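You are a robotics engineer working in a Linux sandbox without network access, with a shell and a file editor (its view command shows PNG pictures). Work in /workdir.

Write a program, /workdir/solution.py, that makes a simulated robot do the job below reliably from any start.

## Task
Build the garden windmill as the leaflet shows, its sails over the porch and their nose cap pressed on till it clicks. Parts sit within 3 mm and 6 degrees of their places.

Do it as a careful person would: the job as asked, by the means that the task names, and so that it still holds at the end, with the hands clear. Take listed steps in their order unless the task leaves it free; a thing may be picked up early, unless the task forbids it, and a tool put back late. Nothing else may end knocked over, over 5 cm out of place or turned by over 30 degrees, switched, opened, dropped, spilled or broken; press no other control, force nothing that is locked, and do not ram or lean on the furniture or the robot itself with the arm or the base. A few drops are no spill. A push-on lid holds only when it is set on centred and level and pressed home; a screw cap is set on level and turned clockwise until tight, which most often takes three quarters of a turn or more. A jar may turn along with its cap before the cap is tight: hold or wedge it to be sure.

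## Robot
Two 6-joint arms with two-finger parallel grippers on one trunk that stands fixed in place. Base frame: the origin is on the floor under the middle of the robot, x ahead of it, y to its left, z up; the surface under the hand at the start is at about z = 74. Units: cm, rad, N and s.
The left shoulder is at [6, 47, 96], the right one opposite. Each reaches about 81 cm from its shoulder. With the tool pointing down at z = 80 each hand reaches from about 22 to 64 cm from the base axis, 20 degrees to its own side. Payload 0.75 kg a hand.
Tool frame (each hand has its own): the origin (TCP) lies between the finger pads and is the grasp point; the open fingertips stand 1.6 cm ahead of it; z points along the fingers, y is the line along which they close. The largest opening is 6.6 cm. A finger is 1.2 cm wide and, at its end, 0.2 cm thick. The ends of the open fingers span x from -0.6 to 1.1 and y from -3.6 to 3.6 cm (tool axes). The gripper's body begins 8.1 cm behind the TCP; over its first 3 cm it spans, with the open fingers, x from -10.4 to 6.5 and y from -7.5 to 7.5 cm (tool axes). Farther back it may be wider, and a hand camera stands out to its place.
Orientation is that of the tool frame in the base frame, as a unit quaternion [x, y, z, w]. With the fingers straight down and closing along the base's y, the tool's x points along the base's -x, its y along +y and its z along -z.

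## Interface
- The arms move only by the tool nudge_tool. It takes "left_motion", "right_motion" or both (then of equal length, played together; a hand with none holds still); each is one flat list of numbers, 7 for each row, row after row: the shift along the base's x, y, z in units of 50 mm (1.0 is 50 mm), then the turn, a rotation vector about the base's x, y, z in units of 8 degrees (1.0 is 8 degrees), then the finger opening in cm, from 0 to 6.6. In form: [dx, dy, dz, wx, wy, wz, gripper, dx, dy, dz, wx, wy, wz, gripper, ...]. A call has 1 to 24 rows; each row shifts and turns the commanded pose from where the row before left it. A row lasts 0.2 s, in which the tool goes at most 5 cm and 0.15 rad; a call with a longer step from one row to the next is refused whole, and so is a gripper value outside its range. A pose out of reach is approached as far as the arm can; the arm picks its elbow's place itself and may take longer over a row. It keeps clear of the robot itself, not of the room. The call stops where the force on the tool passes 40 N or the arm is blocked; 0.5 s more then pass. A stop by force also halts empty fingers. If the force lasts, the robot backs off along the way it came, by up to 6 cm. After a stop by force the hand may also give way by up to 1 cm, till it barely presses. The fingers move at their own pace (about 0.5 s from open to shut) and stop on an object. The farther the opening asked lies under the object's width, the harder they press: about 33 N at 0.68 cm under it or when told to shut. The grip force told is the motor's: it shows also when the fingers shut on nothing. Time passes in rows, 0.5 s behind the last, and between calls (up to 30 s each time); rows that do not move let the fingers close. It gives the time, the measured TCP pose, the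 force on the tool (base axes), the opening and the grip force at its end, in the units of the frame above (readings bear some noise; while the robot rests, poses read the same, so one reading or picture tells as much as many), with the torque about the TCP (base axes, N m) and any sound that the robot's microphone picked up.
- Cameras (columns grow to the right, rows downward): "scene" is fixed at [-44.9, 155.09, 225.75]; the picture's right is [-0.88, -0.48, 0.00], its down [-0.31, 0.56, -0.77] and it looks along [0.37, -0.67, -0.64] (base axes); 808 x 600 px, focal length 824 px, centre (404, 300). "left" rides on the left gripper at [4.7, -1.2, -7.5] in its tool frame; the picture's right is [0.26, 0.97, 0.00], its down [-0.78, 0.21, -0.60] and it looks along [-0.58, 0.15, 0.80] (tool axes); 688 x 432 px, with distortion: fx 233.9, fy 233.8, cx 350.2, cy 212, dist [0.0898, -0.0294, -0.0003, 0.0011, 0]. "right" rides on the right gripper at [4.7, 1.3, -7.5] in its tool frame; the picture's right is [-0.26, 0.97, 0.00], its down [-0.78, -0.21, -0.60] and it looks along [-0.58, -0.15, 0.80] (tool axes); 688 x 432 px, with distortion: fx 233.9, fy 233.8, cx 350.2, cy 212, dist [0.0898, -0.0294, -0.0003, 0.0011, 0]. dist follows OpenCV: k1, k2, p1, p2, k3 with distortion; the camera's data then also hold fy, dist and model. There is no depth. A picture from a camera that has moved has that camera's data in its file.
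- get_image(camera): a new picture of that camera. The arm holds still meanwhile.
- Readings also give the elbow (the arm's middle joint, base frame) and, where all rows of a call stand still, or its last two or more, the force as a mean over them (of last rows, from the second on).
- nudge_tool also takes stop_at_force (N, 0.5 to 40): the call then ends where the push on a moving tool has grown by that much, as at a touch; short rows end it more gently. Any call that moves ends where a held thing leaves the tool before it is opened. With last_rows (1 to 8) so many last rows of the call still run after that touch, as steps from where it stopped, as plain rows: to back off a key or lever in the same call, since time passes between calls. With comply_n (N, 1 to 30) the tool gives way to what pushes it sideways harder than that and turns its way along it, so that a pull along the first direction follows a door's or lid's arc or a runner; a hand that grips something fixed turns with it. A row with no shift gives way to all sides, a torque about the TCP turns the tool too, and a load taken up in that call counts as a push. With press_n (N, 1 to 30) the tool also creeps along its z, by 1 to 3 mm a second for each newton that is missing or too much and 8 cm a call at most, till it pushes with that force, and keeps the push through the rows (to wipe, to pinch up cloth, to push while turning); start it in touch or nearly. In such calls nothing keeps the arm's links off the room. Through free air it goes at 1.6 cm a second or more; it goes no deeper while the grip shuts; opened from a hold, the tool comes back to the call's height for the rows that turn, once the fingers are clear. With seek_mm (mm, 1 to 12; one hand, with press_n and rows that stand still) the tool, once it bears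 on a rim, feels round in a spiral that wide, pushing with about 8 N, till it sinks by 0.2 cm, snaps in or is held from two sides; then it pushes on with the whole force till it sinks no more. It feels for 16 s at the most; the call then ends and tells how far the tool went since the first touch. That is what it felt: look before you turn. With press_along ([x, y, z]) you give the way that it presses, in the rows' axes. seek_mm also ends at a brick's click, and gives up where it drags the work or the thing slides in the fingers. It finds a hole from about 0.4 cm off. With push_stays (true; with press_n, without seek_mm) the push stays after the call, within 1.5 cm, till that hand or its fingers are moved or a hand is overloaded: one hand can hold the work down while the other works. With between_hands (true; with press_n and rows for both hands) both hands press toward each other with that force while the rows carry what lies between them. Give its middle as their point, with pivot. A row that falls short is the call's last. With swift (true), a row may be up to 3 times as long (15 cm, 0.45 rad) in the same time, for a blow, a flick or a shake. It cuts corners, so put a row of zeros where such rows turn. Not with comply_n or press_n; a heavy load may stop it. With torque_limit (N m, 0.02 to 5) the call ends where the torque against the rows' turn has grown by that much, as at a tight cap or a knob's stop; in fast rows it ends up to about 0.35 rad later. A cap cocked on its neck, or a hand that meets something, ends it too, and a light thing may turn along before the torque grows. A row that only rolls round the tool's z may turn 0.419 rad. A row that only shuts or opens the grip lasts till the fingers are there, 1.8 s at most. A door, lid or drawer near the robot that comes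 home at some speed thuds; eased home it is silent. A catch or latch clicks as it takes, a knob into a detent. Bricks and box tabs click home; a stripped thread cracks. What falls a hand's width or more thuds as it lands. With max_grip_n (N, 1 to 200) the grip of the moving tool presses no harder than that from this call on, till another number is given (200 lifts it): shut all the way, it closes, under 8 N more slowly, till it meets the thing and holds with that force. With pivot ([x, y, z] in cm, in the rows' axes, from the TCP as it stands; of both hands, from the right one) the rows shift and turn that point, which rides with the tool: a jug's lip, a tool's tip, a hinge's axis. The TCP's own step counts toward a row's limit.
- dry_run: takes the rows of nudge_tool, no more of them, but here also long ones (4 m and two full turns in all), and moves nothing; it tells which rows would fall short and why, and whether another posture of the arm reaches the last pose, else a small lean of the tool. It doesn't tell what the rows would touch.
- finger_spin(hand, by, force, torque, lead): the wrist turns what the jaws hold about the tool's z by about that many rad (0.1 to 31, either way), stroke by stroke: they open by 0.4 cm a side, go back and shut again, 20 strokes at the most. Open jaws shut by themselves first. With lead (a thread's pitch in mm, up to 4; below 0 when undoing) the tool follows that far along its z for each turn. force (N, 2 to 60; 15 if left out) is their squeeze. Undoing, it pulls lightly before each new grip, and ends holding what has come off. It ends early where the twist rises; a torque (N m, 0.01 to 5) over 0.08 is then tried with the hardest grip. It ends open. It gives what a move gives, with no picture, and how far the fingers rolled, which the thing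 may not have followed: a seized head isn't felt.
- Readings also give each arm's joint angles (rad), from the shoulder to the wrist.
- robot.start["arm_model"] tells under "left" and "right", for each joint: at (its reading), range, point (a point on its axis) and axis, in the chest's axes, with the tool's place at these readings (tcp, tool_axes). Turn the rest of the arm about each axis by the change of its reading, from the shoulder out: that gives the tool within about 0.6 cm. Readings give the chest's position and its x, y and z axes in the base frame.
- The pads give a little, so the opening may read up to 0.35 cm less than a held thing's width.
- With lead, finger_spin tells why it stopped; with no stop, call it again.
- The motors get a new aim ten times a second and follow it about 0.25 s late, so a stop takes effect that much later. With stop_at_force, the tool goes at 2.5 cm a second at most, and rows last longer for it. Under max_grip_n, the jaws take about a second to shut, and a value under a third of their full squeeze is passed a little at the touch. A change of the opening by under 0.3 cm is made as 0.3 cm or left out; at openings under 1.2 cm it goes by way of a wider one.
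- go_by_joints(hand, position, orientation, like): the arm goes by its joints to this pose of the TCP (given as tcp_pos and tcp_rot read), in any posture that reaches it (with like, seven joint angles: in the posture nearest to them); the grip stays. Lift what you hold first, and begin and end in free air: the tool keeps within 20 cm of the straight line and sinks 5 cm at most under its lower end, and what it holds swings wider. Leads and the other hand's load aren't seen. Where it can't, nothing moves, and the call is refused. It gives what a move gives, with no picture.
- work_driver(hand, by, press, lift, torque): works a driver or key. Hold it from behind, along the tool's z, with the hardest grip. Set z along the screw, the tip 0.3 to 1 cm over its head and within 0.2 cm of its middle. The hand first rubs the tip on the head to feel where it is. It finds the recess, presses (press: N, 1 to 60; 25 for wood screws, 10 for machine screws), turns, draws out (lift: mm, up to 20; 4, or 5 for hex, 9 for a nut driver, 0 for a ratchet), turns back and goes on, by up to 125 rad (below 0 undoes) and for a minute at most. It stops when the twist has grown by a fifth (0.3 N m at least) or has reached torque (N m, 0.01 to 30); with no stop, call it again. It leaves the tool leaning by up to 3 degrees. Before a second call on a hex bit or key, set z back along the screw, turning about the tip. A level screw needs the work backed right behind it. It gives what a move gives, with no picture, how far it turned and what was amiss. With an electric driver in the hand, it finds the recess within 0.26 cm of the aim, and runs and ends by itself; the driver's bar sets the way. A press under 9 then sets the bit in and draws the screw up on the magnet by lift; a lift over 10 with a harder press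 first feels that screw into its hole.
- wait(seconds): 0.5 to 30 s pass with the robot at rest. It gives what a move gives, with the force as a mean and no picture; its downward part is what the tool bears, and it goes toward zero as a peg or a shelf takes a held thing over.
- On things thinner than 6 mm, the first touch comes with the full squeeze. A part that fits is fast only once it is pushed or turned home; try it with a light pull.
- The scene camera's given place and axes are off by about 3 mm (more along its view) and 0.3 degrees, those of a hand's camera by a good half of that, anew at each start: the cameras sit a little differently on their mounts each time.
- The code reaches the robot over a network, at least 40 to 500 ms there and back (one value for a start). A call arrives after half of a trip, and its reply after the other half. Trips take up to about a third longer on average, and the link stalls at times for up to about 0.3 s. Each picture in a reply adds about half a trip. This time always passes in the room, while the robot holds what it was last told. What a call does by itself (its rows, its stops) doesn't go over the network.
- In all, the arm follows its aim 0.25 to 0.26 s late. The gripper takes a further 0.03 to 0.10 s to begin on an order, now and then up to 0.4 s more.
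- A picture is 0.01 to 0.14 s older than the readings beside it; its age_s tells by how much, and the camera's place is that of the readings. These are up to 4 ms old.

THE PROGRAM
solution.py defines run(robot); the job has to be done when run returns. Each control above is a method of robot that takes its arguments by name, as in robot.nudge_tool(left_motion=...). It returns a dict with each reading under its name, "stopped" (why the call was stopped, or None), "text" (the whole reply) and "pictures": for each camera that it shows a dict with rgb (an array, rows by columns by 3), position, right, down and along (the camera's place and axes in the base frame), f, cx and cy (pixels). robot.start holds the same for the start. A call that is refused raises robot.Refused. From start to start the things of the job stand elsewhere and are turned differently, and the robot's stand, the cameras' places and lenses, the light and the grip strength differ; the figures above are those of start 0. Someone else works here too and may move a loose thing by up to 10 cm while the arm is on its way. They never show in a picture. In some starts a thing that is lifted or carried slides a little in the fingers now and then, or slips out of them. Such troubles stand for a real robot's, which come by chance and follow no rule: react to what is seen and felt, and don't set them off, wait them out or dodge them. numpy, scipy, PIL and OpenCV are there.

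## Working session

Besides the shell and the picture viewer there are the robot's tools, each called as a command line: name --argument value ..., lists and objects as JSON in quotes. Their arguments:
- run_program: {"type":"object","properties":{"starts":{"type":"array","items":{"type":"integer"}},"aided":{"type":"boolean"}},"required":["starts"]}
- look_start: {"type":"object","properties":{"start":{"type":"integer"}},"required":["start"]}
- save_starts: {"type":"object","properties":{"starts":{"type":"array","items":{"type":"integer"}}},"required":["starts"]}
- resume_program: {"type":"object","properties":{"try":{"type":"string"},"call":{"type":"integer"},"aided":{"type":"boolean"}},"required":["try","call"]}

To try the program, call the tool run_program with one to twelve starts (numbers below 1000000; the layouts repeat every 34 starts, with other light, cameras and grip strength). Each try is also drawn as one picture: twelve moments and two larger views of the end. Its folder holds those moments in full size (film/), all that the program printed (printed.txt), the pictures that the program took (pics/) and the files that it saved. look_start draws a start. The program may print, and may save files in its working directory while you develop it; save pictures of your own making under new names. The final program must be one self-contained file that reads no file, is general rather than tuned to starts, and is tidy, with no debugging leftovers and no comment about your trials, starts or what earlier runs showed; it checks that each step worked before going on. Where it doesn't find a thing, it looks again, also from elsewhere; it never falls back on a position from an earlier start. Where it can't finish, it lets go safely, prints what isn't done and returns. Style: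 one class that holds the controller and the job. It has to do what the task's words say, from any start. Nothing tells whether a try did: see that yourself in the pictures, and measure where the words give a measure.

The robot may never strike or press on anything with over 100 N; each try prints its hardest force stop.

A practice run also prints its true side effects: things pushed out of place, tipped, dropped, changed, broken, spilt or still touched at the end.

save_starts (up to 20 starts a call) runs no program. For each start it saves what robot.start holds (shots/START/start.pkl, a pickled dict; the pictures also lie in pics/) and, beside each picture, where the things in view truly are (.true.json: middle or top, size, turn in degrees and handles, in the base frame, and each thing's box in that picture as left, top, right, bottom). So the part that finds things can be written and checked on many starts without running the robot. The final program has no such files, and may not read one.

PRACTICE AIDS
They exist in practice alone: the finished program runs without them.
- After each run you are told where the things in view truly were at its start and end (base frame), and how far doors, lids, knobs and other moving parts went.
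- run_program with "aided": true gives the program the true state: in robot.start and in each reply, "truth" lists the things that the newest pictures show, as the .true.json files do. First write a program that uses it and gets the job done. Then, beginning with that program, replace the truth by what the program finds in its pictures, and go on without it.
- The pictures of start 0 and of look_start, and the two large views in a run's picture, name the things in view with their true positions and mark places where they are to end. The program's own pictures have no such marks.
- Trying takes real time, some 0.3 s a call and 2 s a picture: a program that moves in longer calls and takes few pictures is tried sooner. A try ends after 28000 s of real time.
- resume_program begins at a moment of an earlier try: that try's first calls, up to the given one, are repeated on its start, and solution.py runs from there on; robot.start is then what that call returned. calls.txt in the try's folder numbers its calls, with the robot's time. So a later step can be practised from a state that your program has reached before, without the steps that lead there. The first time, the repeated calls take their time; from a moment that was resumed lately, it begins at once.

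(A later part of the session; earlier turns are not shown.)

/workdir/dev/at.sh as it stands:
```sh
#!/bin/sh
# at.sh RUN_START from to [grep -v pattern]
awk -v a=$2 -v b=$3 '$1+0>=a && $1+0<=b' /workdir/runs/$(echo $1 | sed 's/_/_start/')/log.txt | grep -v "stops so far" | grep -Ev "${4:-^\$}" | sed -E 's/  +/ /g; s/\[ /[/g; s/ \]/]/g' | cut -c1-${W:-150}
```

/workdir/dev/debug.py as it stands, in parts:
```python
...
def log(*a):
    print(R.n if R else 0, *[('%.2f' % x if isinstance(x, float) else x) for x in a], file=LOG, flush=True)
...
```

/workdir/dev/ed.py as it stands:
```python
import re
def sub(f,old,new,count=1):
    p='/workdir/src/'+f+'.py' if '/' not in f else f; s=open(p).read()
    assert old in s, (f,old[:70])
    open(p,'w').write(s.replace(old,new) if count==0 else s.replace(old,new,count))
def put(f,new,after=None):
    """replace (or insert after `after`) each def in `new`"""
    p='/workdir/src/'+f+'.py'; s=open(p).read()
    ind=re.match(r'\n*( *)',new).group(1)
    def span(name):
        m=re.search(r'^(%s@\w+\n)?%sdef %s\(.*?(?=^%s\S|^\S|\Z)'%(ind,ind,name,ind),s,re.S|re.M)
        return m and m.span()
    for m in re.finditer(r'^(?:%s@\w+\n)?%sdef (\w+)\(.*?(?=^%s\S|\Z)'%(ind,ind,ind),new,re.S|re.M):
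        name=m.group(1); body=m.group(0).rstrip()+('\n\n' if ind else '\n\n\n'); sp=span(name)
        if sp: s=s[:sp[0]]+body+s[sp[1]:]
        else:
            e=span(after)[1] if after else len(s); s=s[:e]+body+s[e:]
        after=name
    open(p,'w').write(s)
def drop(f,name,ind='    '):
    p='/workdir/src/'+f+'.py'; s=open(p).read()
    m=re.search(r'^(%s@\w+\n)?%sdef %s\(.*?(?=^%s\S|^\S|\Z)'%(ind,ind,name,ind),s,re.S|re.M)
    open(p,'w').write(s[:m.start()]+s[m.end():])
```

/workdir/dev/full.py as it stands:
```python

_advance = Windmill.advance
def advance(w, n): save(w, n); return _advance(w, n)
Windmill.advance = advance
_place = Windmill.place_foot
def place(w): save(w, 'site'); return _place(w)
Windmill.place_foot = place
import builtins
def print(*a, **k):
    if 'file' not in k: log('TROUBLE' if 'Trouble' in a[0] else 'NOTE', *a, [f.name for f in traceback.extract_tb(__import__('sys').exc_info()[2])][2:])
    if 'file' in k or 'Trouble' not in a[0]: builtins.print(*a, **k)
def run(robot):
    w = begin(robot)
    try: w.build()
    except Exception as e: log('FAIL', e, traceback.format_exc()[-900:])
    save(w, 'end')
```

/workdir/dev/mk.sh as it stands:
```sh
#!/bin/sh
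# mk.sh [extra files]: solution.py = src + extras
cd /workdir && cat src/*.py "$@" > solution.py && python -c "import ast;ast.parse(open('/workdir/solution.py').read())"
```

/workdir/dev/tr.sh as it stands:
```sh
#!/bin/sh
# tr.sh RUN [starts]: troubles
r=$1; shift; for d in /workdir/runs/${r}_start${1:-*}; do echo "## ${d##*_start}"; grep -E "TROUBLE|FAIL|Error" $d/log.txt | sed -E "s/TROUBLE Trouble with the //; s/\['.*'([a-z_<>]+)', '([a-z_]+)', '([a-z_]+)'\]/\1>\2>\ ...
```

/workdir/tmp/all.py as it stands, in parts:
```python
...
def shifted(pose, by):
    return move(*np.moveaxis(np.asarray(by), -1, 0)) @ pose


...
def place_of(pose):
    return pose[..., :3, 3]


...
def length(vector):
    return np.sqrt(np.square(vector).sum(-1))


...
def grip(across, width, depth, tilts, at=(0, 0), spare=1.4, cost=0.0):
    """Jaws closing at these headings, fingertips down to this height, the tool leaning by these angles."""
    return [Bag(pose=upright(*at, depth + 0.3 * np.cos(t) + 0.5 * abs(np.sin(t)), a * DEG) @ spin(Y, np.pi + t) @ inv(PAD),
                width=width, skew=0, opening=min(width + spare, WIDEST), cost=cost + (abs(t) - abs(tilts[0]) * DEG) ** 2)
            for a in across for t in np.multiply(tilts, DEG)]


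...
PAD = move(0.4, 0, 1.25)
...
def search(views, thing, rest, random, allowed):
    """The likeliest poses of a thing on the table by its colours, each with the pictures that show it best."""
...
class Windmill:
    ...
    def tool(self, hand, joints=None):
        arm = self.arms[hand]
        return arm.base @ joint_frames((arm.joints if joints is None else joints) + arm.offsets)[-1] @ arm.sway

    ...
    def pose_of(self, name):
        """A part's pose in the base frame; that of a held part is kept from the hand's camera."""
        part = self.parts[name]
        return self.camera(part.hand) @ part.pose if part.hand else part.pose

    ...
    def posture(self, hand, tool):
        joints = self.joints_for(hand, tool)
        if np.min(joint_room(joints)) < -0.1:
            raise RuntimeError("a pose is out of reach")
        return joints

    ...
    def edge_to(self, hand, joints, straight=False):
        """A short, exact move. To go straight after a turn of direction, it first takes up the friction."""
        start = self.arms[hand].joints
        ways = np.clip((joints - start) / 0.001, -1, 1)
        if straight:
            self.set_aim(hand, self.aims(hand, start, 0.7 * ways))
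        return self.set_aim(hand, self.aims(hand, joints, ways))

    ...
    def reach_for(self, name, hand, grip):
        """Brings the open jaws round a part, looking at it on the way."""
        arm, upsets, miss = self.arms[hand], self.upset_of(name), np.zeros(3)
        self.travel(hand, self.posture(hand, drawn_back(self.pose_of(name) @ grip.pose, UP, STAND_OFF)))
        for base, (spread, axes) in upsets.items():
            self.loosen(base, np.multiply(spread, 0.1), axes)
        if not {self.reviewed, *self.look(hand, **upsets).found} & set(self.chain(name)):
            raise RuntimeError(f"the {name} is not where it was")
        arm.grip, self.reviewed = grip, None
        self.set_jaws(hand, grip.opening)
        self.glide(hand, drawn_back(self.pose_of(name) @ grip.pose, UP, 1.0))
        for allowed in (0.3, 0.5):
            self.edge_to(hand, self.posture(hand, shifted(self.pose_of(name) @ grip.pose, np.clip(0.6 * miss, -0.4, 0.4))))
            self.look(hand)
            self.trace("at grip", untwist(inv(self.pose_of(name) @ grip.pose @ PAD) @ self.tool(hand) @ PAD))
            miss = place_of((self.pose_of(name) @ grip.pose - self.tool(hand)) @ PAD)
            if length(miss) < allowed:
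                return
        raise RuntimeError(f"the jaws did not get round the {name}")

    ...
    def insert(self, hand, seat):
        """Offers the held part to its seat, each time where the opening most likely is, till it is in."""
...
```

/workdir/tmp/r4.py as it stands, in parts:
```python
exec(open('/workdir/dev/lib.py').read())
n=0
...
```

```bash
cd /workdir && cat > dev/tries.py <<'E'
import glob,sys,re,numpy as np,collections
for r in sys.argv[1:]:
    T=collections.defaultdict(list); W=[]; tips=0
    for d in glob.glob('/workdir/runs/%s_start*'%r):
        cur=None
        for l in open(d+'/log.txt'):
            p=l.split()
            if len(p)<2: continue
            if p[1]=='plan': cur=(p[2],'None' not in l,int(p[0])); n=0; last=''
            elif p[1]=='lower' and cur and last!='lower': n+=1
            elif p[1]=='held' and cur[0]=='railing': W.append(float(p[2]))
            elif p[1]=='tips': tips+=1
            elif p[1]=='left' and cur and cur[1]: T[cur[0]].append((n,int(p[0])-cur[2])); cur=None
            if p[1] in('lower','hover'): last=p[1]
    print(r,'tips',tips,'w %.2f'%np.median(W),' '.join('%s %.1f/%d'%(k[:5],np.mean(v,0)[0],np.max(v,0)[0]) for k,v in sorted(T.items())))
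E
python dev/tries.py 045 046 048 049; W=140 dev/at.sh 049_128 528 540 | tail -8;  W=140 dev/at.sh 049_137 396 406 | tail -7; W=140 dev/at.sh 049_129 638 648 | tail -5; W=140 dev/at.sh 049_130 50 58 | tail -5; W=140 dev/at.sh 049_130 100 112 | tail -8
```

```text
045 tips 0 w 0.38 cream 1.0/1 deck 1.0/1 finia 1.0/1 floor 1.0/1 large 1.0/1 mediu 1.0/1 nose 1.0/1 porch 1.0/1 raili 1.1/4 red 1.0/1 roof 1.2/2 shaft 1.8/3 small 1.0/1
046 tips 0 w 0.38 cream 1.0/1 deck 1.0/1 finia 1.0/1 floor 1.0/1 large 1.2/3 mediu 1.0/1 nose 1.0/1 porch 1.0/1 raili 1.1/2 red 1.1/2 roof 1.1/2 shaft 1.4/3 small 1.0/1
048 tips 0 w 0.38 cream 1.0/1 deck 1.0/1 finia 1.0/1 floor 1.0/1 large 1.1/2 mediu 1.0/1 nose 1.0/1 porch 1.1/2 raili 1.1/6 red 2.0/2 roof 1.0/1 shaft 1.8/3 small 1.0/1
049 tips 0 w 0.39 cream 1.0/1 deck 1.0/1 finia 1.0/1 floor 1.0/1 large 1.0/1 mediu 1.0/1 nose 1.0/1 porch 1.0/1 raili 1.1/6 red 1.0/1 roof 1.1/2 shaft 1.5/3 small 1.0/1
530 ===== railing 5 cpu 82
530 plan railing 5 to deck skew 0.00 left 0.05 0.50 -0.00
533 look left dec:58 foo:50 rai4:66 cre:57 rai1:55 rai3:49 rai2:55 rai8:58 rac:55 rai5:50
537 look left rac:54 foo:59 dec:58 rai5:31 rai4:70
537 at grip [0.29 -0.09 0.22 0.01 0.01 -0.]
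539 look left rac:56 foo:55 dec:52 rai5:31 rai4:64 rai3:56 rai2:48
539 at grip [-0.49 0.15 -0.32 -0.01 -0.01 -0.]
539 TROUBLE Trouble with the railing 5: the jaws did not get round the railing 5. ['advance', '<genexpr>', 'carry', 'take', 'reach_for']
397 plan railing 6 to deck skew 0.00 right 0.39 0.50 0.34
400 look right foo:37 dec:57 rac:66 rai1:54 rai8:45 rai6:53 rai2:58 rai7:30
404 look right rac:57 foo:30 rai6:39 rai1:49 rai2:54 rai8:52 dec:74 por:40 rai7:39
404 at grip [-0.16 -0.25 0.41 0. -0. -0.]
406 look right rac:59 foo:32 rai6:41 rai1:51 dec:69 rai2:56 por:33 rai8:45 rai7:37
406 at grip [0.14 0.28 -0.4 -0.01 -0. -0.]
406 TROUBLE Trouble with the railing 6: the jaws did not get round the railing 6. ['advance', '<genexpr>', 'carry', 'take', 'reach_for']
639 plan large to deck skew 0.00 left 0.55 3.00 0.50
643 look left med:80 lar:72
647 look left lar:6 med:87
647 at grip [-0.06 0.11 0.09 -0. 0. -0.]
648 TROUBLE Trouble with the large: the jaws missed the large. ['advance', '<genexpr>', 'carry', 'take', 'shut']
53 look right red:50 por:53
53 hover [0. 0. 0.35] [0.4 -0.09 1.37 -0.05 0.04 0.] [-0.3 -0.13 -0.3]
56 look right red:50 por:50
56 hover [0. 0. 0.35] [0.41 -0.03 1.4 -0.01 -0.01 -0.01] [-0.45 -0.13 -0.45]
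58 TROUBLE Trouble with the foot: the right hand has met something. ['place_foot', 'set_aside', 'carry', 'deliver', 'insert', 'hover', 'hove
101 lower [0.08 0.02 0.06 -0. -0.01 -0.] [0. 0. 0.]
102 lower [0.17 0.18 0.04 0.01 -0.01 -0.] [0. 0. 0.]
103 look right dec:58 foo:8 red:49 por:66
108 look right dec:55 foo:1 flo:67 red:55 por:75
108 left porch True [0.24 0.17 0.05 -0. 0. 0.]
110 look right rac:33 dec:41 por:51 sma:59 rai7:16 rai5:23 rai3:43 rai1:21 rai8:14 rai6:22 rai4:49 rai2:14 foo:3
110 TROUBLE Trouble with the foot: the foot is not where it was. ['place_foot', 'slide_foot', 'reach_for']
112 look right rac:35 por:63 dec:55 rai7:34 rai5:21 rai1:44 rai3:36 rai8:25 rai2:53 rai6:25 rai4:43 foo:2
```

```bash
cd /workdir && cat > tmp/t.py <<'E'
import glob,re,numpy as np
np.set_printoptions(precision=2,suppress=True,linewidth=200)
R=[];N=0;F=[]
for d in sorted(glob.glob('/workdir/runs/04[5689]_start*')):
    prev=None
    for l in open(d+'/log.txt'):
        if ' plan ' in l or ' slide ' in l: name=l.split()[2]
        if 'at grip' in l:
            c=int(l.split()[0]); v=np.array(re.search(r'\[(.*)\]',l)[1].split(),float)[:3]; 
            if prev and c-prev[0]<=3: R.append((np.linalg.norm(prev[1]),np.linalg.norm(v),v@prev[1]/(prev[1]@prev[1]))); 
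            else: N+=1; F.append(np.linalg.norm(v))
            prev=(c,v)
R=np.array(R); print(N,len(R),np.percentile(F,[50,90,99])); print(np.percentile(R,[10,25,50,75,90],axis=0))
E
python tmp/t.py; cat src/f_motion.py
```

```text
1261 4 [0.09 0.17 0.26]
[[ 0.32  0.18 -1.44]
 [ 0.33  0.27 -1.2 ]
 [ 0.36  0.42 -1.03]
 [ 0.41  0.53 -0.83]
 [ 0.47  0.58 -0.53]]
    # ------------------------------------------------------------ moving

    def note(self, reply):
        """Takes in the readings of a reply; the TCP's place refines the rounded joint angles."""
        for hand, arm in self.arms.items():
            joints = np.delete(reply[f"{hand}_joint angles"], 2) * JOINT_SIGNS[hand]
            tcp = place_of(joint_frames(joints)[-1])
            rest = reply[f"{hand}_tcp_pos"] - place_of(SHOULDERS[hand]) - tcp
            self.set_joints(hand, joints + np.linalg.pinv(joint_motion(joints, move(*tcp))[:3]) @ rest)
            arm.width = reply[f"{hand}_grip_width"]
        self.snapped |= self.mounted("red") and any(sound in reply["text"] for sound in ("snap", "click"))
        return reply

    def aims(self, hand, joints, ways):
        arm = self.arms[hand]
        return aims_for(joints, ways, arm.push + (0, 0, self.parts[arm.load].model.weight if arm.load else 0, 0, 0, 0))

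    def check_move(self, hands, reply):
        """Raises if a move was cut short, or if something holds a hand back that isn't meant to push."""
        if reply["stopped"] or any("out of reach" in key for key in reply):
            for arm in self.arms.values():
                arm.aim, arm.in_step = arm.joints, False
            raise RuntimeError(f"the move was cut short ({reply['stopped'] or 'out of reach'})")
        for hand in hands:
            arm = self.arms[hand]
            due = np.clip(arm.joints, *(arm.joints + arm.aim - self.aims(hand, arm.joints, way) for way in (1, -1)))
            if length(place_of(self.tool(hand, due) - self.tool(hand))) > 1.5 and not arm.push.any():
                arm.in_step = False
                raise RuntimeError(f"the {hand} hand has met something")
        return reply

    def drive(self, **aims):
        """Sends the aims of one arm's joints, or of both arms', as rows."""
        tracks = {hand: np.vstack([self.arms[hand].aim, rows]) for hand, rows in aims.items()}
        cuts = np.ceil(np.max([strides(track, 4.5, 0.14) for track in tracks.values()], axis=0) + 1e-9)
        times = np.cumsum(np.r_[0, np.repeat(1 / cuts, cuts.astype(int))])
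        for first in range(0, len(times) - 1, 24):
            orders = {}
            for hand, track in tracks.items():
                track = resample(track, np.arange(len(track)), times[first:first + 25])
                shifts, turns = tool_steps(track)
                self.arms[hand].aim = track[-1]
                rows = np.c_[shifts / 5, turns / (8 * DEG), np.full(len(shifts), self.arms[hand].opening)]
                orders[f"{hand}_motion"] = rows.ravel().tolist()
            reply = self.check_move(aims, self.note(self.robot.nudge_tool(**orders)))
        return reply

    def set_aim(self, hand, aim):
        """Sets the aims of the joints exactly, or by rows where the robot declines that."""
        pose, arm = SHOULDERS[hand] @ joint_frames(aim)[-1], self.arms[hand]
        try:
            reply = self.note(self.robot.go_by_joints(
                hand=hand, position=place_of(pose).tolist(), orientation=Rotation.from_matrix(pose[:3, :3]).as_quat().tolist(),
                like=np.insert(aim * JOINT_SIGNS[hand], 2, 0).tolist()))
        except self.robot.Refused as why:
            self.trace("refused", why)
            return self.drive(**{hand: [aim]})
        arm.aim, arm.in_step = aim, True
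        return self.check_move([hand], reply)

    def set_jaws(self, hand, opening):
        arm = self.arms[hand]
        if opening != arm.opening or opening > arm.width + 0.5:
            arm.opening = opening
            self.drive(**{hand: [arm.aim]})

    def posture(self, hand, tool):
        joints = self.joints_for(hand, tool)
        if np.min(joint_room(joints)) < -0.1:
            raise RuntimeError("a pose is out of reach")
        return joints

    def follow(self, hand, postures, pace):
        """Goes through these postures at so many cm a row, starting and ending gently."""
        arm = self.arms[hand]
        if not arm.in_step:
            self.set_aim(hand, self.aims(hand, arm.joints, 0))
        track = np.vstack([arm.joints, postures])
        marks = np.cumsum(np.r_[0, strides(track, pace, 0.13) + 1e-9])
        speeds = np.ones(int(marks[-1]) + 2)
        speeds[[0, -1]] = 0.5
        track = resample(track, marks, np.cumsum(np.r_[0, speeds]) * marks[-1] / speeds.sum())
        ways = np.clip(np.diff(track, axis=0) / 0.0005, -1, 1)
        arm.parked = False
        return self.drive(**{hand: self.aims(hand, track, np.vstack([0.8 * ways[0], ways]))})

    def glide(self, hand, tool, pace=1.0):
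        """Takes the tool straight to this pose."""
        start = self.tool(hand) @ PAD
        way = start @ twist(np.linspace(0, untwist(inv(start) @ tool @ PAD), 13)[1:]) @ inv(PAD)
        return self.follow(hand, self.posture(hand, way), pace)

    def back_off(self, hand, ends, pace=1.0):
        """Takes the tool straight to the first of these poses that is within reach, if any."""
        usable = joint_room(self.joints_for(hand, np.array(ends))) > -0.09
        if usable.any():
            self.glide(hand, ends[usable.argmax()], pace)

    def edge_to(self, hand, joints, straight=False):
        """A short, exact move. To go straight after a turn of direction, it first takes up the friction."""
        start = self.arms[hand].joints
        ways = np.clip((joints - start) / 0.001, -1, 1)
        if straight:
            self.set_aim(hand, self.aims(hand, start, 0.7 * ways))
        return self.set_aim(hand, self.aims(hand, joints, ways))

    def poise(self, hand, tool, back):
        """Brings the tool exactly to a pose in free air, every joint coming from the side that `back` lies on."""
        goal = self.posture(hand, tool)
        away = self.posture(hand, shifted(tool, back)) - goal
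        self.edge_to(hand, goal + np.copysign(np.maximum(np.abs(away), RUN_UP), away))
        self.edge_to(hand, goal)
```

```bash
cd /workdir && cat > tmp/e.py <<'E'
import sys; sys.path.insert(0,'/workdir/dev')
from ed import *
sub('h_job','arm, upsets, miss = self.arms[hand]','arm, upsets, lag = self.arms[hand]')
sub('h_job','''            self.edge_to(hand, self.posture(hand, shifted(self.pose_of(name) @ grip.pose, np.clip(0.6 * miss, -0.4, 0.4))))
''','''            due = self.pose_of(name) @ grip.pose
            self.edge_to(hand, self.posture(hand, shifted(due, np.clip(0.6 * lag, -0.4, 0.4))))
            lag = place_of((due - self.tool(hand)) @ PAD)
''')
sub('h_job','''            miss = place_of((self.pose_of(name) @ grip.pose - self.tool(hand)) @ PAD)
            if length(miss) < allowed:
''','''            if length(place_of((self.pose_of(name) @ grip.pose - self.tool(hand)) @ PAD)) < allowed:
''')
E
python tmp/e.py; dev/mk.sh dev/debug.py dev/full.py; rm -rf tmp/src050; cp -r src tmp/src050; cat dev/mockall.sh; dev/mockall.sh 8 20; du -sh runs/0{3,4}*_start* | awk '{split($2,a,"_"); s[a[1]]+=($1 ~ /G/ ? $1*1000 : $1 ~ /M/ ? $1+0 : 0)} END{for(k in s) print k, s[k]}' | sort; df -h . | tail -1
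```

```text
#!/bin/sh
# mockall.sh [layouts]: two at a time
cd /workdir; [ $# = 0 ] && set -- $(seq 0 33)
echo "$@" | tr ' ' '\n' | xargs -P 2 -n 1 timeout 900 python dev/mock.py 2>&1 | grep -v '\^\^' | cut -c1-420 > tmp/mock.txt; sort -n tmp/mock.txt
8 calls 909 48s carries 25 slides 1 missing [] [] 0
20 calls 888 57s carries 25 slides 1 missing [] [] 0
runs/030 46
runs/031 91
runs/032 1.7
runs/033 25
runs/034 169
runs/035 9.7
runs/036 21.5
runs/037 22.1
runs/038 22.5
runs/039 5.4
runs/040 22.2
runs/041 21.7
runs/042 93
runs/043 921
runs/044 309
runs/045 6210
runs/046 7611
runs/047 5.8
runs/048 6562
runs/049 7555
/dev/vda        252G   47G   35G  58% /
```

```bash
cd /workdir && for r in 045 046 048; do for d in runs/${r}_start*; do rm -rf $d/pics $d/v*.pkl $d/v*.jpg $d/film; ls $d/state*.pkl | sed '1d;$d' | xargs rm -f; done; done; df -h . | tail -1
```

```text
/dev/vda        252G   29G   53G  36% /
```

run_program --starts '[144,145,146,147,148,149,150,151,152,153,154,156]'

```text
start 144: the program ran to its end; ended at 1726 s after 1209 calls; force stops 0; side effects: none; picture: runs/050_start144/film.png
truly, at the start (base frame, cm): windmill foot middle [57.2, 3.2, 77.6], turned -19.0 degrees; porch middle [42.4, 11.9, 75.9], turned -48.0 degrees; stage deck middle [55.2, 25.7, 75.6], turned -92.0 degrees; white railing middle [33.2, 27.2, 76.6], turned -90.0 degrees; white railing middle [33.3, 20.2, 76.6], turned -90.0 degrees; white railing middle [36.6, 27.3, 76.6], turned -90.0 degrees; white railing middle [36.7, 20.3, 76.6], turned -90.0 degrees; white railing middle [40.0, 27.3, 76.6], turned -90.0 degrees; white railing middle [40.1, 20.3, 76.6], turned -90.0 degrees; white railing middle [43.4, 27.3, 76.6], turned -90.0 degrees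; white railing middle [43.5, 20.3, 76.6], turned -90.0 degrees; large thatched storey middle [59.7, 41.4, 76.9], turned 89.0 degrees; medium thatched storey middle [72.0, 31.0, 76.8], turned -66.0 degrees; small thatched storey middle [43.6, 43.8, 76.7], turned -119.0 degrees; green cap floor middle [38.3, -6.6, 75.3], turned 89.0 degrees; windshaft middle [39.0, -40.2, 80.0], turned -116.0 degrees
truly, at the end (base frame, cm): windmill foot middle [39.5, 4.6, 77.6], turned -1.0 degrees; stage deck middle [39.5, 4.6, 81.4], turned 179.0 degrees; white railing middle [39.4, -3.0, 82.2], turned 179.0 degrees; white railing middle [44.9, -0.9, 82.2], turned 45.0 degrees; white railing middle [47.2, 4.5, 82.2], turned 89.0 degrees; white railing middle [45.0, 10.1, 82.2], turned 134.0 degrees; white railing middle [39.6, 12.3, 82.2], turned 180.0 degrees; white railing middle [34.1, 10.1, 82.2], turned 44.0 degrees; white railing middle [31.8, 4.7, 82.2], turned 89.0 degrees; large thatched storey middle [39.5, 4.7, 84.5], turned 0.0 degrees; medium thatched storey middle [39.4, 4.7, 88.8], turned -90.0 degrees; small thatched storey middle [39.5, 4.6, 92.9], turned 0.0 degrees; green cap floor middle [39.4, 4.7, 95.5], turned 0.0 degrees; cap roof middle [39.5, 4.6, 98.0], turned 0.0 degrees; cream sail pair middle [39.4, -0.6, 96.8], turned -180.0 degrees; red sail pair middle [39.4, -1.8, 96.8], turned -104.0 degrees
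The windmill is built and its nose cap has clicked.

start 145: the program ran to its end; ended at 1261 s after 1052 calls; force stops 0; side effects: none; picture: runs/050_start145/film.png
truly, at the start (base frame, cm): windmill foot middle [42.4, 3.2, 77.6], turned -158.0 degrees; porch middle [36.1, -28.7, 75.9], turned -169.0 degrees; stage deck middle [45.5, 23.1, 75.6], turned -76.0 degrees; white railing middle [23.4, 21.3, 76.6], turned -83.0 degrees; white railing middle [24.2, 14.3, 76.6], turned -83.0 degrees; white railing middle [26.8, 21.7, 76.6], turned -83.0 degrees; white railing middle [27.6, 14.7, 76.6], turned -83.0 degrees; white railing middle [30.2, 22.1, 76.6], turned -83.0 degrees; white railing middle [31.0, 15.1, 76.6], turned -83.0 degrees; white railing middle [33.5, 22.5, 76.6], turned -83.0 degrees; white railing middle [34.3, 15.5, 76.6], turned -83.0 degrees; large thatched storey middle [28.3, 50.9, 76.9], turned -70.0 degrees; medium thatched storey middle [45.1, 44.8, 76.8], turned -112.0 degrees; small thatched storey middle [29.2, 34.7, 76.7], turned 59.0 degrees; green cap floor middle [65.6, -22.1, 75.3], turned -137.0 degrees; windshaft middle [41.0, -37.1, 80.0], turned -89.0 degrees
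truly, at the end (base frame, cm): windmill foot middle [33.4, -0.8, 77.6], turned 17.0 degrees; stage deck middle [33.4, -0.7, 81.4], turned 18.0 degrees; white railing middle [29.9, -7.6, 82.2], turned 153.0 degrees; white railing middle [26.1, -3.1, 82.2], turned -72.0 degrees; white railing middle [26.5, 2.8, 82.2], turned 63.0 degrees; white railing middle [31.0, 6.5, 82.2], turned -162.0 degrees; white railing middle [37.0, 6.1, 82.2], turned -27.0 degrees; white railing middle [40.7, 1.7, 82.2], turned -72.0 degrees; white railing middle [40.3, -4.2, 82.2], turned -117.0 degrees; white railing middle [35.9, -8.1, 82.2], turned 18.0 degrees; large thatched storey middle [33.4, -0.7, 84.5], turned 108.0 degrees; medium thatched storey middle [33.5, -0.7, 88.8], turned -72.0 degrees; small thatched storey middle [33.5, -0.7, 92.9], turned 108.0 degrees; green cap floor middle [33.5, -0.6, 95.5], turned 17.0 degrees; cap roof middle [33.5, -0.6, 98.0], turned 16.0 degrees; cream sail pair middle [35.0, -5.7, 96.8], turned -163.0 degrees
The windmill is built and its nose cap has clicked.

start 146: the program ran to its end; ended at 1588 s after 1071 calls; force stops 0; side effects: none; picture: runs/050_start146/film.png
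truly, at the start (base frame, cm): windmill foot middle [43.0, -12.4, 77.6], turned -101.0 degrees; porch middle [25.8, -15.0, 75.9], turned 57.0 degrees; stage deck middle [56.2, 8.1, 75.6], turned 139.0 degrees; white railing middle [27.8, 13.7, 76.6], turned -101.0 degrees; white railing middle [26.4, 6.8, 76.6], turned -101.0 degrees; white railing middle [31.1, 13.0, 76.6], turned -101.0 degrees; white railing middle [29.8, 6.2, 76.6], turned -101.0 degrees; white railing middle [34.5, 12.4, 76.6], turned -101.0 degrees; white railing middle [33.1, 5.5, 76.6], turned -101.0 degrees; white railing middle [37.8, 11.7, 76.6], turned -101.0 degrees; white railing middle [36.4, 4.8, 76.6], turned -101.0 degrees; large thatched storey middle [67.9, 31.4, 76.9], turned 116.0 degrees; medium thatched storey middle [50.9, 34.6, 76.8], turned -161.0 degrees; small thatched storey middle [33.1, 23.0, 76.7], turned -90.0 degrees; green cap floor middle [28.6, -5.8, 75.3], turned 170.0 degrees; windshaft middle [23.8, -54.1, 80.0], turned -117.0 degrees
truly, at the end (base frame, cm): windmill foot middle [38.9, -10.4, 77.6], turned -83.0 degrees; stage deck middle [38.9, -10.3, 81.4], turned 96.0 degrees; white railing middle [31.3, -11.2, 82.2], turned 96.0 degrees; white railing middle [34.1, -16.4, 82.2], turned -39.0 degrees; white railing middle [44.9, -15.2, 82.2], turned -129.0 degrees; white railing middle [46.6, -9.6, 82.2], turned -84.0 degrees; white railing middle [43.8, -4.4, 82.2], turned -39.0 degrees; white railing middle [38.1, -2.7, 82.2], turned 6.0 degrees; white railing middle [32.9, -5.5, 82.2], turned -129.0 degrees; large thatched storey middle [38.9, -10.3, 84.5], turned 6.0 degrees; medium thatched storey middle [38.9, -10.3, 88.8], turned -174.0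 degrees; small thatched storey middle [38.9, -10.3, 92.9], turned 97.0 degrees; green cap floor middle [39.0, -10.3, 95.5], turned -82.0 degrees; windshaft middle [36.5, -10.7, 96.8], turned -82.0 degrees; cap roof middle [39.0, -10.3, 98.0], turned -82.0 degrees; cream sail pair middle [33.8, -11.0, 96.8], turned 97.0 degrees
The windmill is built and its nose cap has clicked.

start 147: the program ran to its end; ended at 2101 s after 1705 calls; force stops 0; side effects: none; picture: runs/050_start147/film.png
truly, at the start (base frame, cm): windmill foot middle [50.7, -17.3, 77.6], turned -102.0 degrees; porch middle [29.5, -16.1, 75.9], turned 151.0 degrees; stage deck middle [64.1, 12.4, 75.6], turned -97.0 degrees; white railing middle [34.1, 10.1, 76.6], turned -105.0 degrees; white railing middle [32.3, 3.3, 76.6], turned -105.0 degrees; white railing middle [37.3, 9.2, 76.6], turned -105.0 degrees; white railing middle [35.5, 2.4, 76.6], turned -105.0 degrees; white railing middle [40.6, 8.3, 76.6], turned -105.0 degrees; white railing middle [38.8, 1.6, 76.6], turned -105.0 degrees; white railing middle [43.9, 7.4, 76.6], turned -105.0 degrees; white railing middle [42.1, 0.7, 76.6], turned -105.0 degrees; large thatched storey middle [63.8, 33.6, 76.9], turned 125.0 degrees; medium thatched storey middle [49.9, 19.6, 76.8], turned -105.0 degrees; small thatched storey middle [46.8, 32.0, 76.7], turned -165.0 degrees; green cap floor middle [28.9, -39.3, 75.3], turned -101.0 degrees; windshaft middle [30.6, -53.5, 80.0], turned -77.0 degrees
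truly, at the end (base frame, cm): windmill foot middle [33.3, -16.3, 77.6], turned -2.0 degrees; stage deck middle [33.3, -16.3, 81.4], turned 177.0 degrees; white railing middle [38.5, -22.2, 82.2], turned -138.0 degrees; white railing middle [40.8, -16.7, 82.2], turned -93.0 degrees; white railing middle [39.1, -11.2, 82.2], turned -49.0 degrees; white railing middle [33.7, -8.7, 82.2], turned 177.0 degrees; white railing middle [28.2, -10.5, 82.2], turned -139.0 degrees; white railing middle [25.6, -15.8, 82.2], turned -93.0 degrees; white railing middle [27.4, -21.4, 82.2], turned 132.0 degrees; large thatched storey middle [33.3, -16.3, 84.5], turned 87.0 degrees; medium thatched storey middle [33.4, -16.3, 88.8], turned -93.0 degrees; small thatched storey middle [33.4, -16.4, 92.9], turned 177.0 degrees; green cap floor middle [33.4, -16.2, 95.5], turned -2.0 degrees; cap roof middle [55.6, -36.2, 76.1], turned 37.0 degrees; cream sail pair middle [32.8, -27.6, 76.7], turned -5.0 degrees; red sail pair middle [35.6, -22.7, 84.4], turned -147.0 degrees
Not done: red, nose, finial.

start 148: the program ran to its end; ended at 1508 s after 1112 calls; force stops 0; side effects: none; picture: runs/050_start148/film.png
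truly, at the start (base frame, cm): windmill foot middle [56.5, -0.1, 77.6], turned 109.0 degrees; porch middle [45.6, -4.5, 75.9], turned 62.0 degrees; stage deck middle [48.3, 23.7, 75.6], turned -71.0 degrees; white railing middle [24.6, 22.4, 76.6], turned -81.0 degrees; white railing middle [25.7, 15.5, 76.6], turned -81.0 degrees; white railing middle [28.0, 22.9, 76.6], turned -81.0 degrees; white railing middle [29.0, 16.0, 76.6], turned -81.0 degrees; white railing middle [31.3, 23.4, 76.6], turned -81.0 degrees; white railing middle [32.4, 16.5, 76.6], turned -81.0 degrees; white railing middle [34.7, 24.0, 76.6], turned -81.0 degrees; white railing middle [35.8, 17.0, 76.6], turned -81.0 degrees; large thatched storey middle [57.9, 45.8, 76.9], turned 68.0 degrees; medium thatched storey middle [32.4, 37.8, 76.8], turned 46.0 degrees; small thatched storey middle [28.8, 1.5, 76.7], turned -12.0 degrees; green cap floor middle [38.2, -14.3, 75.3], turned 157.0 degrees; windshaft middle [42.7, -36.0, 80.0], turned -79.0 degrees
truly, at the end (base frame, cm): windmill foot middle [33.5, 2.5, 77.6], turned 19.0 degrees; porch middle [35.5, -3.0, 77.3], turned 19.0 degrees; stage deck middle [33.6, 2.5, 81.4], turned -161.0 degrees; white railing middle [30.2, -4.4, 82.2], turned 154.0 degrees; white railing middle [26.3, 0.0, 82.2], turned -70.0 degrees; white railing middle [26.6, 5.8, 82.2], turned 64.0 degrees; white railing middle [31.0, 9.8, 82.2], turned -160.0 degrees; white railing middle [36.8, 9.5, 82.2], turned -25.0 degrees; white railing middle [40.8, 5.1, 82.2], turned -70.0 degrees; white railing middle [40.5, -0.8, 82.2], turned 64.0 degrees; white railing middle [36.1, -4.8, 82.2], turned 19.0 degrees; large thatched storey middle [33.6, 2.6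, 84.5], turned 20.0 degrees; medium thatched storey middle [33.6, 2.6, 88.8], turned 110.0 degrees; small thatched storey middle [33.6, 2.5, 92.9], turned 110.0 degrees; green cap floor middle [33.6, 2.6, 95.5], turned 19.0 degrees; cap roof middle [33.5, 2.5, 98.0], turned 19.0 degrees
The windmill is built and its nose cap has clicked.

start 149: the program ran to its end; ended at 1600 s after 1051 calls; force stops 0; side effects: none; picture: runs/050_start149/film.png
truly, at the start (base frame, cm): windmill foot middle [50.5, -4.9, 77.6], turned 153.0 degrees; porch middle [29.6, -26.4, 75.9], turned 71.0 degrees; stage deck middle [55.1, 16.8, 75.6], turned -1.0 degrees; white railing middle [29.8, 21.7, 76.6], turned -74.0 degrees; white railing middle [31.8, 15.0, 76.6], turned -74.0 degrees; white railing middle [33.1, 22.6, 76.6], turned -74.0 degrees; white railing middle [35.1, 15.9, 76.6], turned -74.0 degrees; white railing middle [36.4, 23.6, 76.6], turned -74.0 degrees; white railing middle [38.3, 16.9, 76.6], turned -74.0 degrees; white railing middle [39.6, 24.5, 76.6], turned -74.0 degrees; white railing middle [41.6, 17.8, 76.6], turned -74.0 degrees; large thatched storey middle [72.5, 36.3, 76.9], turned -167.0 degrees; medium thatched storey middle [56.6, 36.0, 76.8], turned -86.0 degrees; small thatched storey middle [38.6, 40.1, 76.7], turned 67.0 degrees; green cap floor middle [32.9, -8.6, 75.3], turned -166.0 degrees; windshaft middle [29.4, -39.3, 80.0], turned -97.0 degrees
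truly, at the end (base frame, cm): windmill foot middle [30.9, -0.6, 77.6], turned 22.0 degrees; stage deck middle [30.9, -0.5, 81.4], turned -68.0 degrees; white railing middle [28.0, -7.7, 82.2], turned 157.0 degrees; white railing middle [23.8, -3.4, 82.2], turned -68.0 degrees; white railing middle [23.8, 2.5, 82.2], turned 67.0 degrees; white railing middle [27.9, 6.6, 82.2], turned -158.0 degrees; white railing middle [33.9, 6.6, 82.2], turned -23.0 degrees; white railing middle [38.0, 2.4, 82.2], turned -68.0 degrees; large thatched storey middle [30.9, -0.5, 84.5], turned -158.0 degrees; medium thatched storey middle [30.9, -0.5, 88.8], turned -158.0 degrees; small thatched storey middle [31.0, -0.5, 92.9], turned 112.0 degrees; green cap floor middle [31.0, -0.5, 95.5], turned 22.0 degrees; cap roof middle [31.0, -0.5, 98.0], turned 21.0 degrees; cream sail pair middle [33.0, -5.3, 96.8], turned 23.0 degrees; red sail pair middle [33.5, -6.5, 96.8], turned -57.0 degrees; red finial middle [31.0, -0.6, 100.9], turned 124.0 degrees
The windmill is built and its nose cap has clicked.

start 150: the program ran to its end; ended at 1756 s after 1184 calls; force stops 0; side effects: none; picture: runs/050_start150/film.png
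truly, at the start (base frame, cm): windmill foot middle [52.0, -3.1, 77.6], turned -99.0 degrees; porch middle [51.0, 25.3, 75.9], turned -30.0 degrees; stage deck middle [64.7, 13.1, 75.6], turned -101.0 degrees; white railing middle [38.5, 20.9, 76.6], turned -106.0 degrees; white railing middle [36.6, 14.2, 76.6], turned -106.0 degrees; white railing middle [41.8, 20.0, 76.6], turned -106.0 degrees; white railing middle [39.8, 13.3, 76.6], turned -106.0 degrees; white railing middle [45.1, 19.0, 76.6], turned -106.0 degrees; white railing middle [43.1, 12.3, 76.6], turned -106.0 degrees; white railing middle [48.3, 18.0, 76.6], turned -106.0 degrees; white railing middle [46.4, 11.3, 76.6], turned -106.0 degrees; large thatched storey middle [74.9, 30.9, 76.9], turned -105.0 degrees; medium thatched storey middle [59.1, 32.9, 76.8], turned -72.0 degrees; small thatched storey middle [49.5, 42.2, 76.7], turned -96.0 degrees; green cap floor middle [34.7, -4.1, 75.3], turned -73.0 degrees; windshaft middle [34.8, -29.7, 80.0], turned -115.0 degrees
truly, at the end (base frame, cm): windmill foot middle [36.1, -9.3, 77.6], turned 0.0 degrees; stage deck middle [36.1, -9.3, 81.4], turned 180.0 degrees; white railing middle [30.6, -14.7, 82.2], turned -45.0 degrees; white railing middle [28.4, -9.2, 82.2], turned 89.0 degrees; white railing middle [30.7, -3.8, 82.2], turned 45.0 degrees; white railing middle [36.1, -1.6, 82.2], turned 0.0 degrees; white railing middle [41.6, -3.9, 82.2], turned -45.0 degrees; white railing middle [43.9, -9.4, 82.2], turned -90.0 degrees; white railing middle [41.6, -14.7, 82.2], turned -135.0 degrees; large thatched storey middle [36.1, -9.3, 84.5], turned 180.0 degrees; medium thatched storey middle [36.1, -9.3, 88.8], turned -90.0 degrees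; small thatched storey middle [36.0, -9.3, 92.9], turned -90.0 degrees; green cap floor middle [36.0, -9.3, 95.5], turned 0.0 degrees; cap roof middle [36.1, -9.3, 98.0], turned 0.0 degrees; cream sail pair middle [36.1, -14.6, 96.8], turned -178.0 degrees; red sail pair middle [36.1, -15.8, 96.8], turned 87.0 degrees
The windmill is built and its nose cap has clicked.

start 151: the program ran to its end; ended at 1581 s after 1175 calls; force stops 0; side effects: none; picture: runs/050_start151/film.png
truly, at the start (base frame, cm): windmill foot middle [55.6, -3.9, 77.6], turned 12.0 degrees; porch middle [41.1, -10.2, 75.9], turned -160.0 degrees; stage deck middle [55.9, 19.5, 75.6], turned 173.0 degrees; white railing middle [34.0, 26.7, 76.6], turned -133.0 degrees; white railing middle [29.2, 21.6, 76.6], turned -133.0 degrees; white railing middle [36.5, 24.4, 76.6], turned -133.0 degrees; white railing middle [31.7, 19.3, 76.6], turned -133.0 degrees; white railing middle [39.0, 22.1, 76.6], turned -133.0 degrees; white railing middle [34.2, 17.0, 76.6], turned -133.0 degrees; white railing middle [41.5, 19.7, 76.6], turned -133.0 degrees; white railing middle [36.7, 14.6, 76.6], turned -133.0 degrees; large thatched storey middle [61.7, 38.3, 76.9], turned -172.0 degrees; medium thatched storey middle [47.3, 51.1, 76.8], turned 42.0 degrees; small thatched storey middle [31.8, 46.6, 76.7], turned 27.0 degrees; green cap floor middle [30.7, 0.9, 75.3], turned 24.0 degrees; windshaft middle [30.8, -38.6, 80.0], turned -87.0 degrees
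truly, at the end (base frame, cm): windmill foot middle [39.5, 2.0, 77.6], turned 0.0 degrees; stage deck middle [39.6, 2.0, 81.4], turned 92.0 degrees; white railing middle [34.2, -3.6, 82.2], turned -44.0 degrees; white railing middle [31.9, 1.8, 82.2], turned 92.0 degrees; white railing middle [34.0, 7.3, 82.2], turned 47.0 degrees; white railing middle [39.3, 9.7, 82.2], turned -179.0 degrees; white railing middle [44.8, 7.6, 82.2], turned -43.0 degrees; white railing middle [47.3, 2.3, 82.2], turned 91.0 degrees; white railing middle [45.2, -3.2, 82.2], turned -134.0 degrees; large thatched storey middle [39.6, 2.0, 84.5], turned 92.0 degrees; medium thatched storey middle [39.6, 2.0, 88.8], turned -178.0 degrees; small thatched storey middle [39.6, 2.0, 92.9], turned 91.0 degrees; green cap floor middle [39.6, 2.1, 95.5], turned 1.0 degrees; cap roof middle [39.6, 2.1, 98.0], turned 1.0 degrees; cream sail pair middle [39.7, -3.2, 96.8], turned 1.0 degrees; red sail pair middle [39.7, -4.4, 96.8], turned -110.0 degrees
The windmill is built and its nose cap has clicked.

start 152: the program ran to its end; ended at 1700 s after 1195 calls; force stops 0; side effects: none; picture: runs/050_start152/film.png
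truly, at the start (base frame, cm): windmill foot middle [49.8, -6.5, 77.6], turned 172.0 degrees; porch middle [31.7, 3.0, 75.9], turned -150.0 degrees; stage deck middle [63.1, 11.9, 75.6], turned -109.0 degrees; white railing middle [35.5, 17.4, 76.6], turned -104.0 degrees; white railing middle [33.8, 10.6, 76.6], turned -104.0 degrees; white railing middle [38.8, 16.6, 76.6], turned -104.0 degrees; white railing middle [37.1, 9.8, 76.6], turned -104.0 degrees; white railing middle [42.1, 15.8, 76.6], turned -104.0 degrees; white railing middle [40.4, 9.0, 76.6], turned -104.0 degrees; white railing middle [45.4, 15.0, 76.6], turned -104.0 degrees; white railing middle [43.7, 8.2, 76.6], turned -104.0 degrees; large thatched storey middle [74.3, 35.0, 76.9], turned -66.0 degrees; medium thatched storey middle [50.6, 35.9, 76.8], turned 3.0 degrees; small thatched storey middle [39.0, 30.4, 76.7], turned -100.0 degrees; green cap floor middle [34.1, -14.6, 75.3], turned -110.0 degrees; windshaft middle [31.9, -44.0, 80.0], turned -99.0 degrees
truly, at the end (base frame, cm): windmill foot middle [36.3, -7.1, 77.6], turned -120.0 degrees; porch middle [31.3, -4.3, 77.3], turned -119.0 degrees; stage deck middle [36.3, -7.1, 81.4], turned -119.0 degrees; white railing middle [29.6, -3.3, 82.2], turned 61.0 degrees; white railing middle [28.9, -9.2, 82.2], turned 106.0 degrees; white railing middle [32.5, -13.8, 82.2], turned -29.0 degrees; white railing middle [38.4, -14.6, 82.2], turned -164.0 degrees; white railing middle [43.0, -10.9, 82.2], turned -119.0 degrees; white railing middle [43.7, -5.0, 82.2], turned -74.0 degrees; white railing middle [40.1, -0.4, 82.2], turned -29.0 degrees; white railing middle [34.2, 0.3, 82.2], turned 15.0 degrees; large thatched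 storey middle [36.3, -7.2, 84.5], turned -119.0 degrees; medium thatched storey middle [36.3, -7.2, 88.8], turned 61.0 degrees; small thatched storey middle [36.3, -7.2, 92.9], turned 151.0 degrees; green cap floor middle [36.4, -7.2, 95.5], turned -119.0 degrees; cap roof middle [36.3, -7.2, 98.0], turned -119.0 degrees
The windmill is built and its nose cap has clicked.

start 153: the program ran to its end; ended at 1275 s after 1047 calls; force stops 0; side effects: none; picture: runs/050_start153/film.png
truly, at the start (base frame, cm): windmill foot middle [58.9, -8.4, 77.6], turned 58.0 degrees; porch middle [32.5, -22.8, 75.9], turned -154.0 degrees; stage deck middle [60.3, 15.4, 75.6], turned -93.0 degrees; white railing middle [32.8, 19.5, 76.6], turned -93.0 degrees; white railing middle [32.5, 12.5, 76.6], turned -93.0 degrees; white railing middle [36.2, 19.3, 76.6], turned -93.0 degrees; white railing middle [35.9, 12.3, 76.6], turned -93.0 degrees; white railing middle [39.6, 19.1, 76.6], turned -93.0 degrees; white railing middle [39.3, 12.2, 76.6], turned -93.0 degrees; white railing middle [43.0, 19.0, 76.6], turned -93.0 degrees; white railing middle [42.7, 12.0, 76.6], turned -93.0 degrees; large thatched storey middle [52.5, 42.4, 76.9], turned -91.0 degrees; medium thatched storey middle [47.4, 31.6, 76.8], turned -89.0 degrees; small thatched storey middle [33.6, 33.6, 76.7], turned -33.0 degrees; green cap floor middle [36.1, -10.9, 75.3], turned -2.0 degrees; windshaft middle [37.4, -47.6, 80.0], turned -106.0 degrees
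truly, at the end (base frame, cm): windmill foot middle [36.2, -0.6, 77.6], turned 0.0 degrees; stage deck middle [36.2, -0.6, 81.4], turned -180.0 degrees; white railing middle [30.8, -6.1, 82.2], turned 135.0 degrees; white railing middle [28.5, -0.7, 82.2], turned -90.0 degrees; white railing middle [30.7, 4.8, 82.2], turned 45.0 degrees; white railing middle [36.2, 7.0, 82.2], turned -180.0 degrees; white railing middle [41.6, 4.9, 82.2], turned 135.0 degrees; white railing middle [43.9, -0.6, 82.2], turned -90.0 degrees; white railing middle [41.6, -6.1, 82.2], turned 46.0 degrees; large thatched storey middle [36.2, -0.7, 84.5], turned -90.0 degrees; medium thatched storey middle [36.2, -0.6, 88.8], turned 91.0 degrees; small thatched storey middle [36.2, -0.6, 92.9], turned 91.0 degrees; green cap floor middle [36.1, -0.5, 95.5], turned 1.0 degrees; cap roof middle [36.2, -0.6, 98.0], turned 1.0 degrees; cream sail pair middle [36.2, -5.8, 96.8], turned -179.0 degrees; red sail pair middle [36.2, -7.0, 96.8], turned 72.0 degrees
The windmill is built and its nose cap has clicked.

start 154: the program ran to its end; ended at 1590 s after 1171 calls; force stops 0; side effects: none; picture: runs/050_start154/film.png
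truly, at the start (base frame, cm): windmill foot middle [50.2, -5.1, 77.6], turned -75.0 degrees; porch middle [36.6, -15.6, 75.9], turned -87.0 degrees; stage deck middle [55.2, 14.8, 75.6], turned -80.0 degrees; white railing middle [27.4, 15.4, 76.6], turned -93.0 degrees; white railing middle [27.0, 8.4, 76.6], turned -93.0 degrees; white railing middle [30.8, 15.2, 76.6], turned -93.0 degrees; white railing middle [30.4, 8.2, 76.6], turned -93.0 degrees; white railing middle [34.2, 15.0, 76.6], turned -93.0 degrees; white railing middle [33.8, 8.0, 76.6], turned -93.0 degrees; white railing middle [37.6, 14.8, 76.6], turned -93.0 degrees; white railing middle [37.2, 7.8, 76.6], turned -93.0 degrees; large thatched storey middle [59.6, 35.3, 76.9], turned 153.0 degrees; medium thatched storey middle [36.6, 31.6, 76.8], turned 106.0 degrees; small thatched storey middle [26.8, 28.0, 76.7], turned 95.0 degrees; green cap floor middle [36.4, -27.1, 75.3], turned 167.0 degrees; windshaft middle [52.9, -49.4, 80.0], turned -96.0 degrees
truly, at the end (base frame, cm): windmill foot middle [35.7, -9.7, 77.6], turned -116.0 degrees; porch middle [30.6, -7.2, 77.3], turned -116.0 degrees; stage deck middle [35.8, -9.7, 81.4], turned -116.0 degrees; white railing middle [33.2, -2.5, 82.2], turned -161.0 degrees; white railing middle [39.0, -2.8, 82.2], turned 154.0 degrees; white railing middle [43.0, -7.2, 82.2], turned -71.0 degrees; white railing middle [42.7, -13.1, 82.2], turned -116.0 degrees; white railing middle [38.4, -17.0, 82.2], turned -161.0 degrees; white railing middle [32.4, -16.7, 82.2], turned -26.0 degrees; white railing middle [28.5, -12.3, 82.2], turned -71.0 degrees; white railing middle [28.8, -6.4, 82.2], turned -115.0 degrees; large thatched storey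 middle [35.8, -9.7, 84.5], turned 64.0 degrees; medium thatched storey middle [35.8, -9.7, 88.8], turned -26.0 degrees; small thatched storey middle [35.8, -9.7, 92.9], turned -116.0 degrees; green cap floor middle [35.9, -9.7, 95.5], turned -116.0 degrees; windshaft middle [33.7, -8.7, 96.8], turned -116.0 degrees
The windmill is built and its nose cap has clicked.

start 156: the program ran to its end; ended at 1533 s after 1078 calls; force stops 0; side effects: none; picture: runs/050_start156/film.png
truly, at the start (base frame, cm): windmill foot middle [46.1, -1.0, 77.6], turned 22.0 degrees; porch middle [32.8, 6.1, 75.9], turned -133.0 degrees; stage deck middle [48.9, 20.2, 75.6], turned -100.0 degrees; white railing middle [21.7, 21.8, 76.6], turned -77.0 degrees; white railing middle [23.4, 15.0, 76.6], turned -77.0 degrees; white railing middle [25.0, 22.6, 76.6], turned -77.0 degrees; white railing middle [26.7, 15.8, 76.6], turned -77.0 degrees; white railing middle [28.3, 23.4, 76.6], turned -77.0 degrees; white railing middle [30.0, 16.5, 76.6], turned -77.0 degrees; white railing middle [31.6, 24.1, 76.6], turned -77.0 degrees; white railing middle [33.3, 17.3, 76.6], turned -77.0 degrees; large thatched storey middle [55.8, 38.8, 76.9], turned -27.0 degrees; medium thatched storey middle [39.6, 51.1, 76.8], turned 27.0 degrees; small thatched storey middle [40.6, 36.0, 76.7], turned 54.0 degrees; green cap floor middle [29.7, -12.5, 75.3], turned -65.0 degrees; windshaft middle [34.8, -36.9, 80.0], turned -73.0 degrees
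truly, at the end (base frame, cm): windmill foot middle [30.6, 2.2, 77.6], turned 22.0 degrees; stage deck middle [30.6, 2.2, 81.4], turned -159.0 degrees; white railing middle [27.4, -4.7, 82.2], turned 156.0 degrees; white railing middle [23.4, -0.5, 82.2], turned -69.0 degrees; white railing middle [23.6, 5.4, 82.2], turned -114.0 degrees; white railing middle [27.8, 9.5, 82.2], turned 21.0 degrees; white railing middle [33.8, 9.3, 82.2], turned -24.0 degrees; white railing middle [37.8, 5.0, 82.2], turned -69.0 degrees; white railing middle [37.6, -0.9, 82.2], turned 66.0 degrees; white railing middle [33.3, -4.9, 82.2], turned -159.0 degrees; large thatched storey middle [30.6, 2.3, 84.5], turned 21.0 degrees; medium thatched storey middle [30.6, 2.3, 88.8], turned -158.0 degrees; small thatched storey middle [30.6, 2.3, 92.9], turned 112.0 degrees; green cap floor middle [30.6, 2.4, 95.5], turned 21.0 degrees; windshaft middle [31.5, 0.1, 96.8], turned 21.0 degrees; cap roof middle [30.6, 2.4, 98.0], turned 21.0 degrees
The windmill is built and its nose cap has clicked.
```

```bash
cd /workdir; dev/tr.sh 050; grep -E "=====|plan " runs/050_start147/log.txt | tail -22 | cut -c1-80
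```

```text
## 144
## 145
688 floor: the jaws missed the floor. carry>take>shut
## 146
29 foot: the floor is not where it was. carry>take>reach_for
## 147
1018 red: the red does not sit right. carry>deliver>confirm 1113 1307
1341 red: the red is nowhere to be seen. [] 1373 1410
1425 red: the red is not where it was. carry>take>reach_for
1604 red: the red does not sit right. carry>deliver>confirm
1638 red: the red is nowhere to be seen. [] 1673
1689 red: the red is not where it was. carry>take>reach_for
1704 red: no hand can take the red to its place. ['advance']
## 148
141 foot: no hand can slide the foot. ['place_foot', 'slide_foot']
## 149
47 foot: the move was cut short (stopped in row 6 (right hand): the held thing left the tool; the commanded pose is now the measured one). drive>drive>check_move
860 red: the red is not where it was. carry>take>reach_for
## 150
32 foot: the floor is not where it was. carry>take>reach_for
## 151
## 152
64 foot: the floor is not where it was. carry>take>reach_for
## 153
## 154
## 156
596 large: the move was cut short (stopped in row 6 (left hand): the held thing left the tool; the commanded pose is now the measured one). drive>drive>check_move
746 plan floor to small skew 0.00 right 0.29 3.70 0.17
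792 ===== shaft cpu 142
792 plan shaft to floor skew 0.00 right 0.13 0.80 0.64
819 ===== roof cpu 144
819 plan roof to floor skew 0.00 right 0.09 5.80 -0.00
855 ===== cream cpu 146
855 plan cream to shaft skew 0.00 right 0.26 2.80 0.17
926 ===== red cpu 158
926 plan finial to None skew 0.00 right 0.53 1.40 0.17
952 plan red to shaft skew 0.00 right 0.34 2.80 0.17
1025 ===== red cpu 171
1025 plan red to shaft skew 0.00 right 0.54 2.80 0.17
1128 ===== red cpu 205
1128 plan red to shaft skew 0.00 right 0.40 2.80 0.34
1422 ===== red cpu 286
1422 plan red to None skew 0.21 right 3.97 2.80 0.50
1432 ===== red cpu 289
1432 plan red to shaft skew 0.00 right 1.53 2.80 -0.50
1686 ===== red cpu 366
1686 plan red to None skew 0.38 right 5.84 2.80 0.64
1704 ===== red cpu 369
1705 ===== end cpu 371
```

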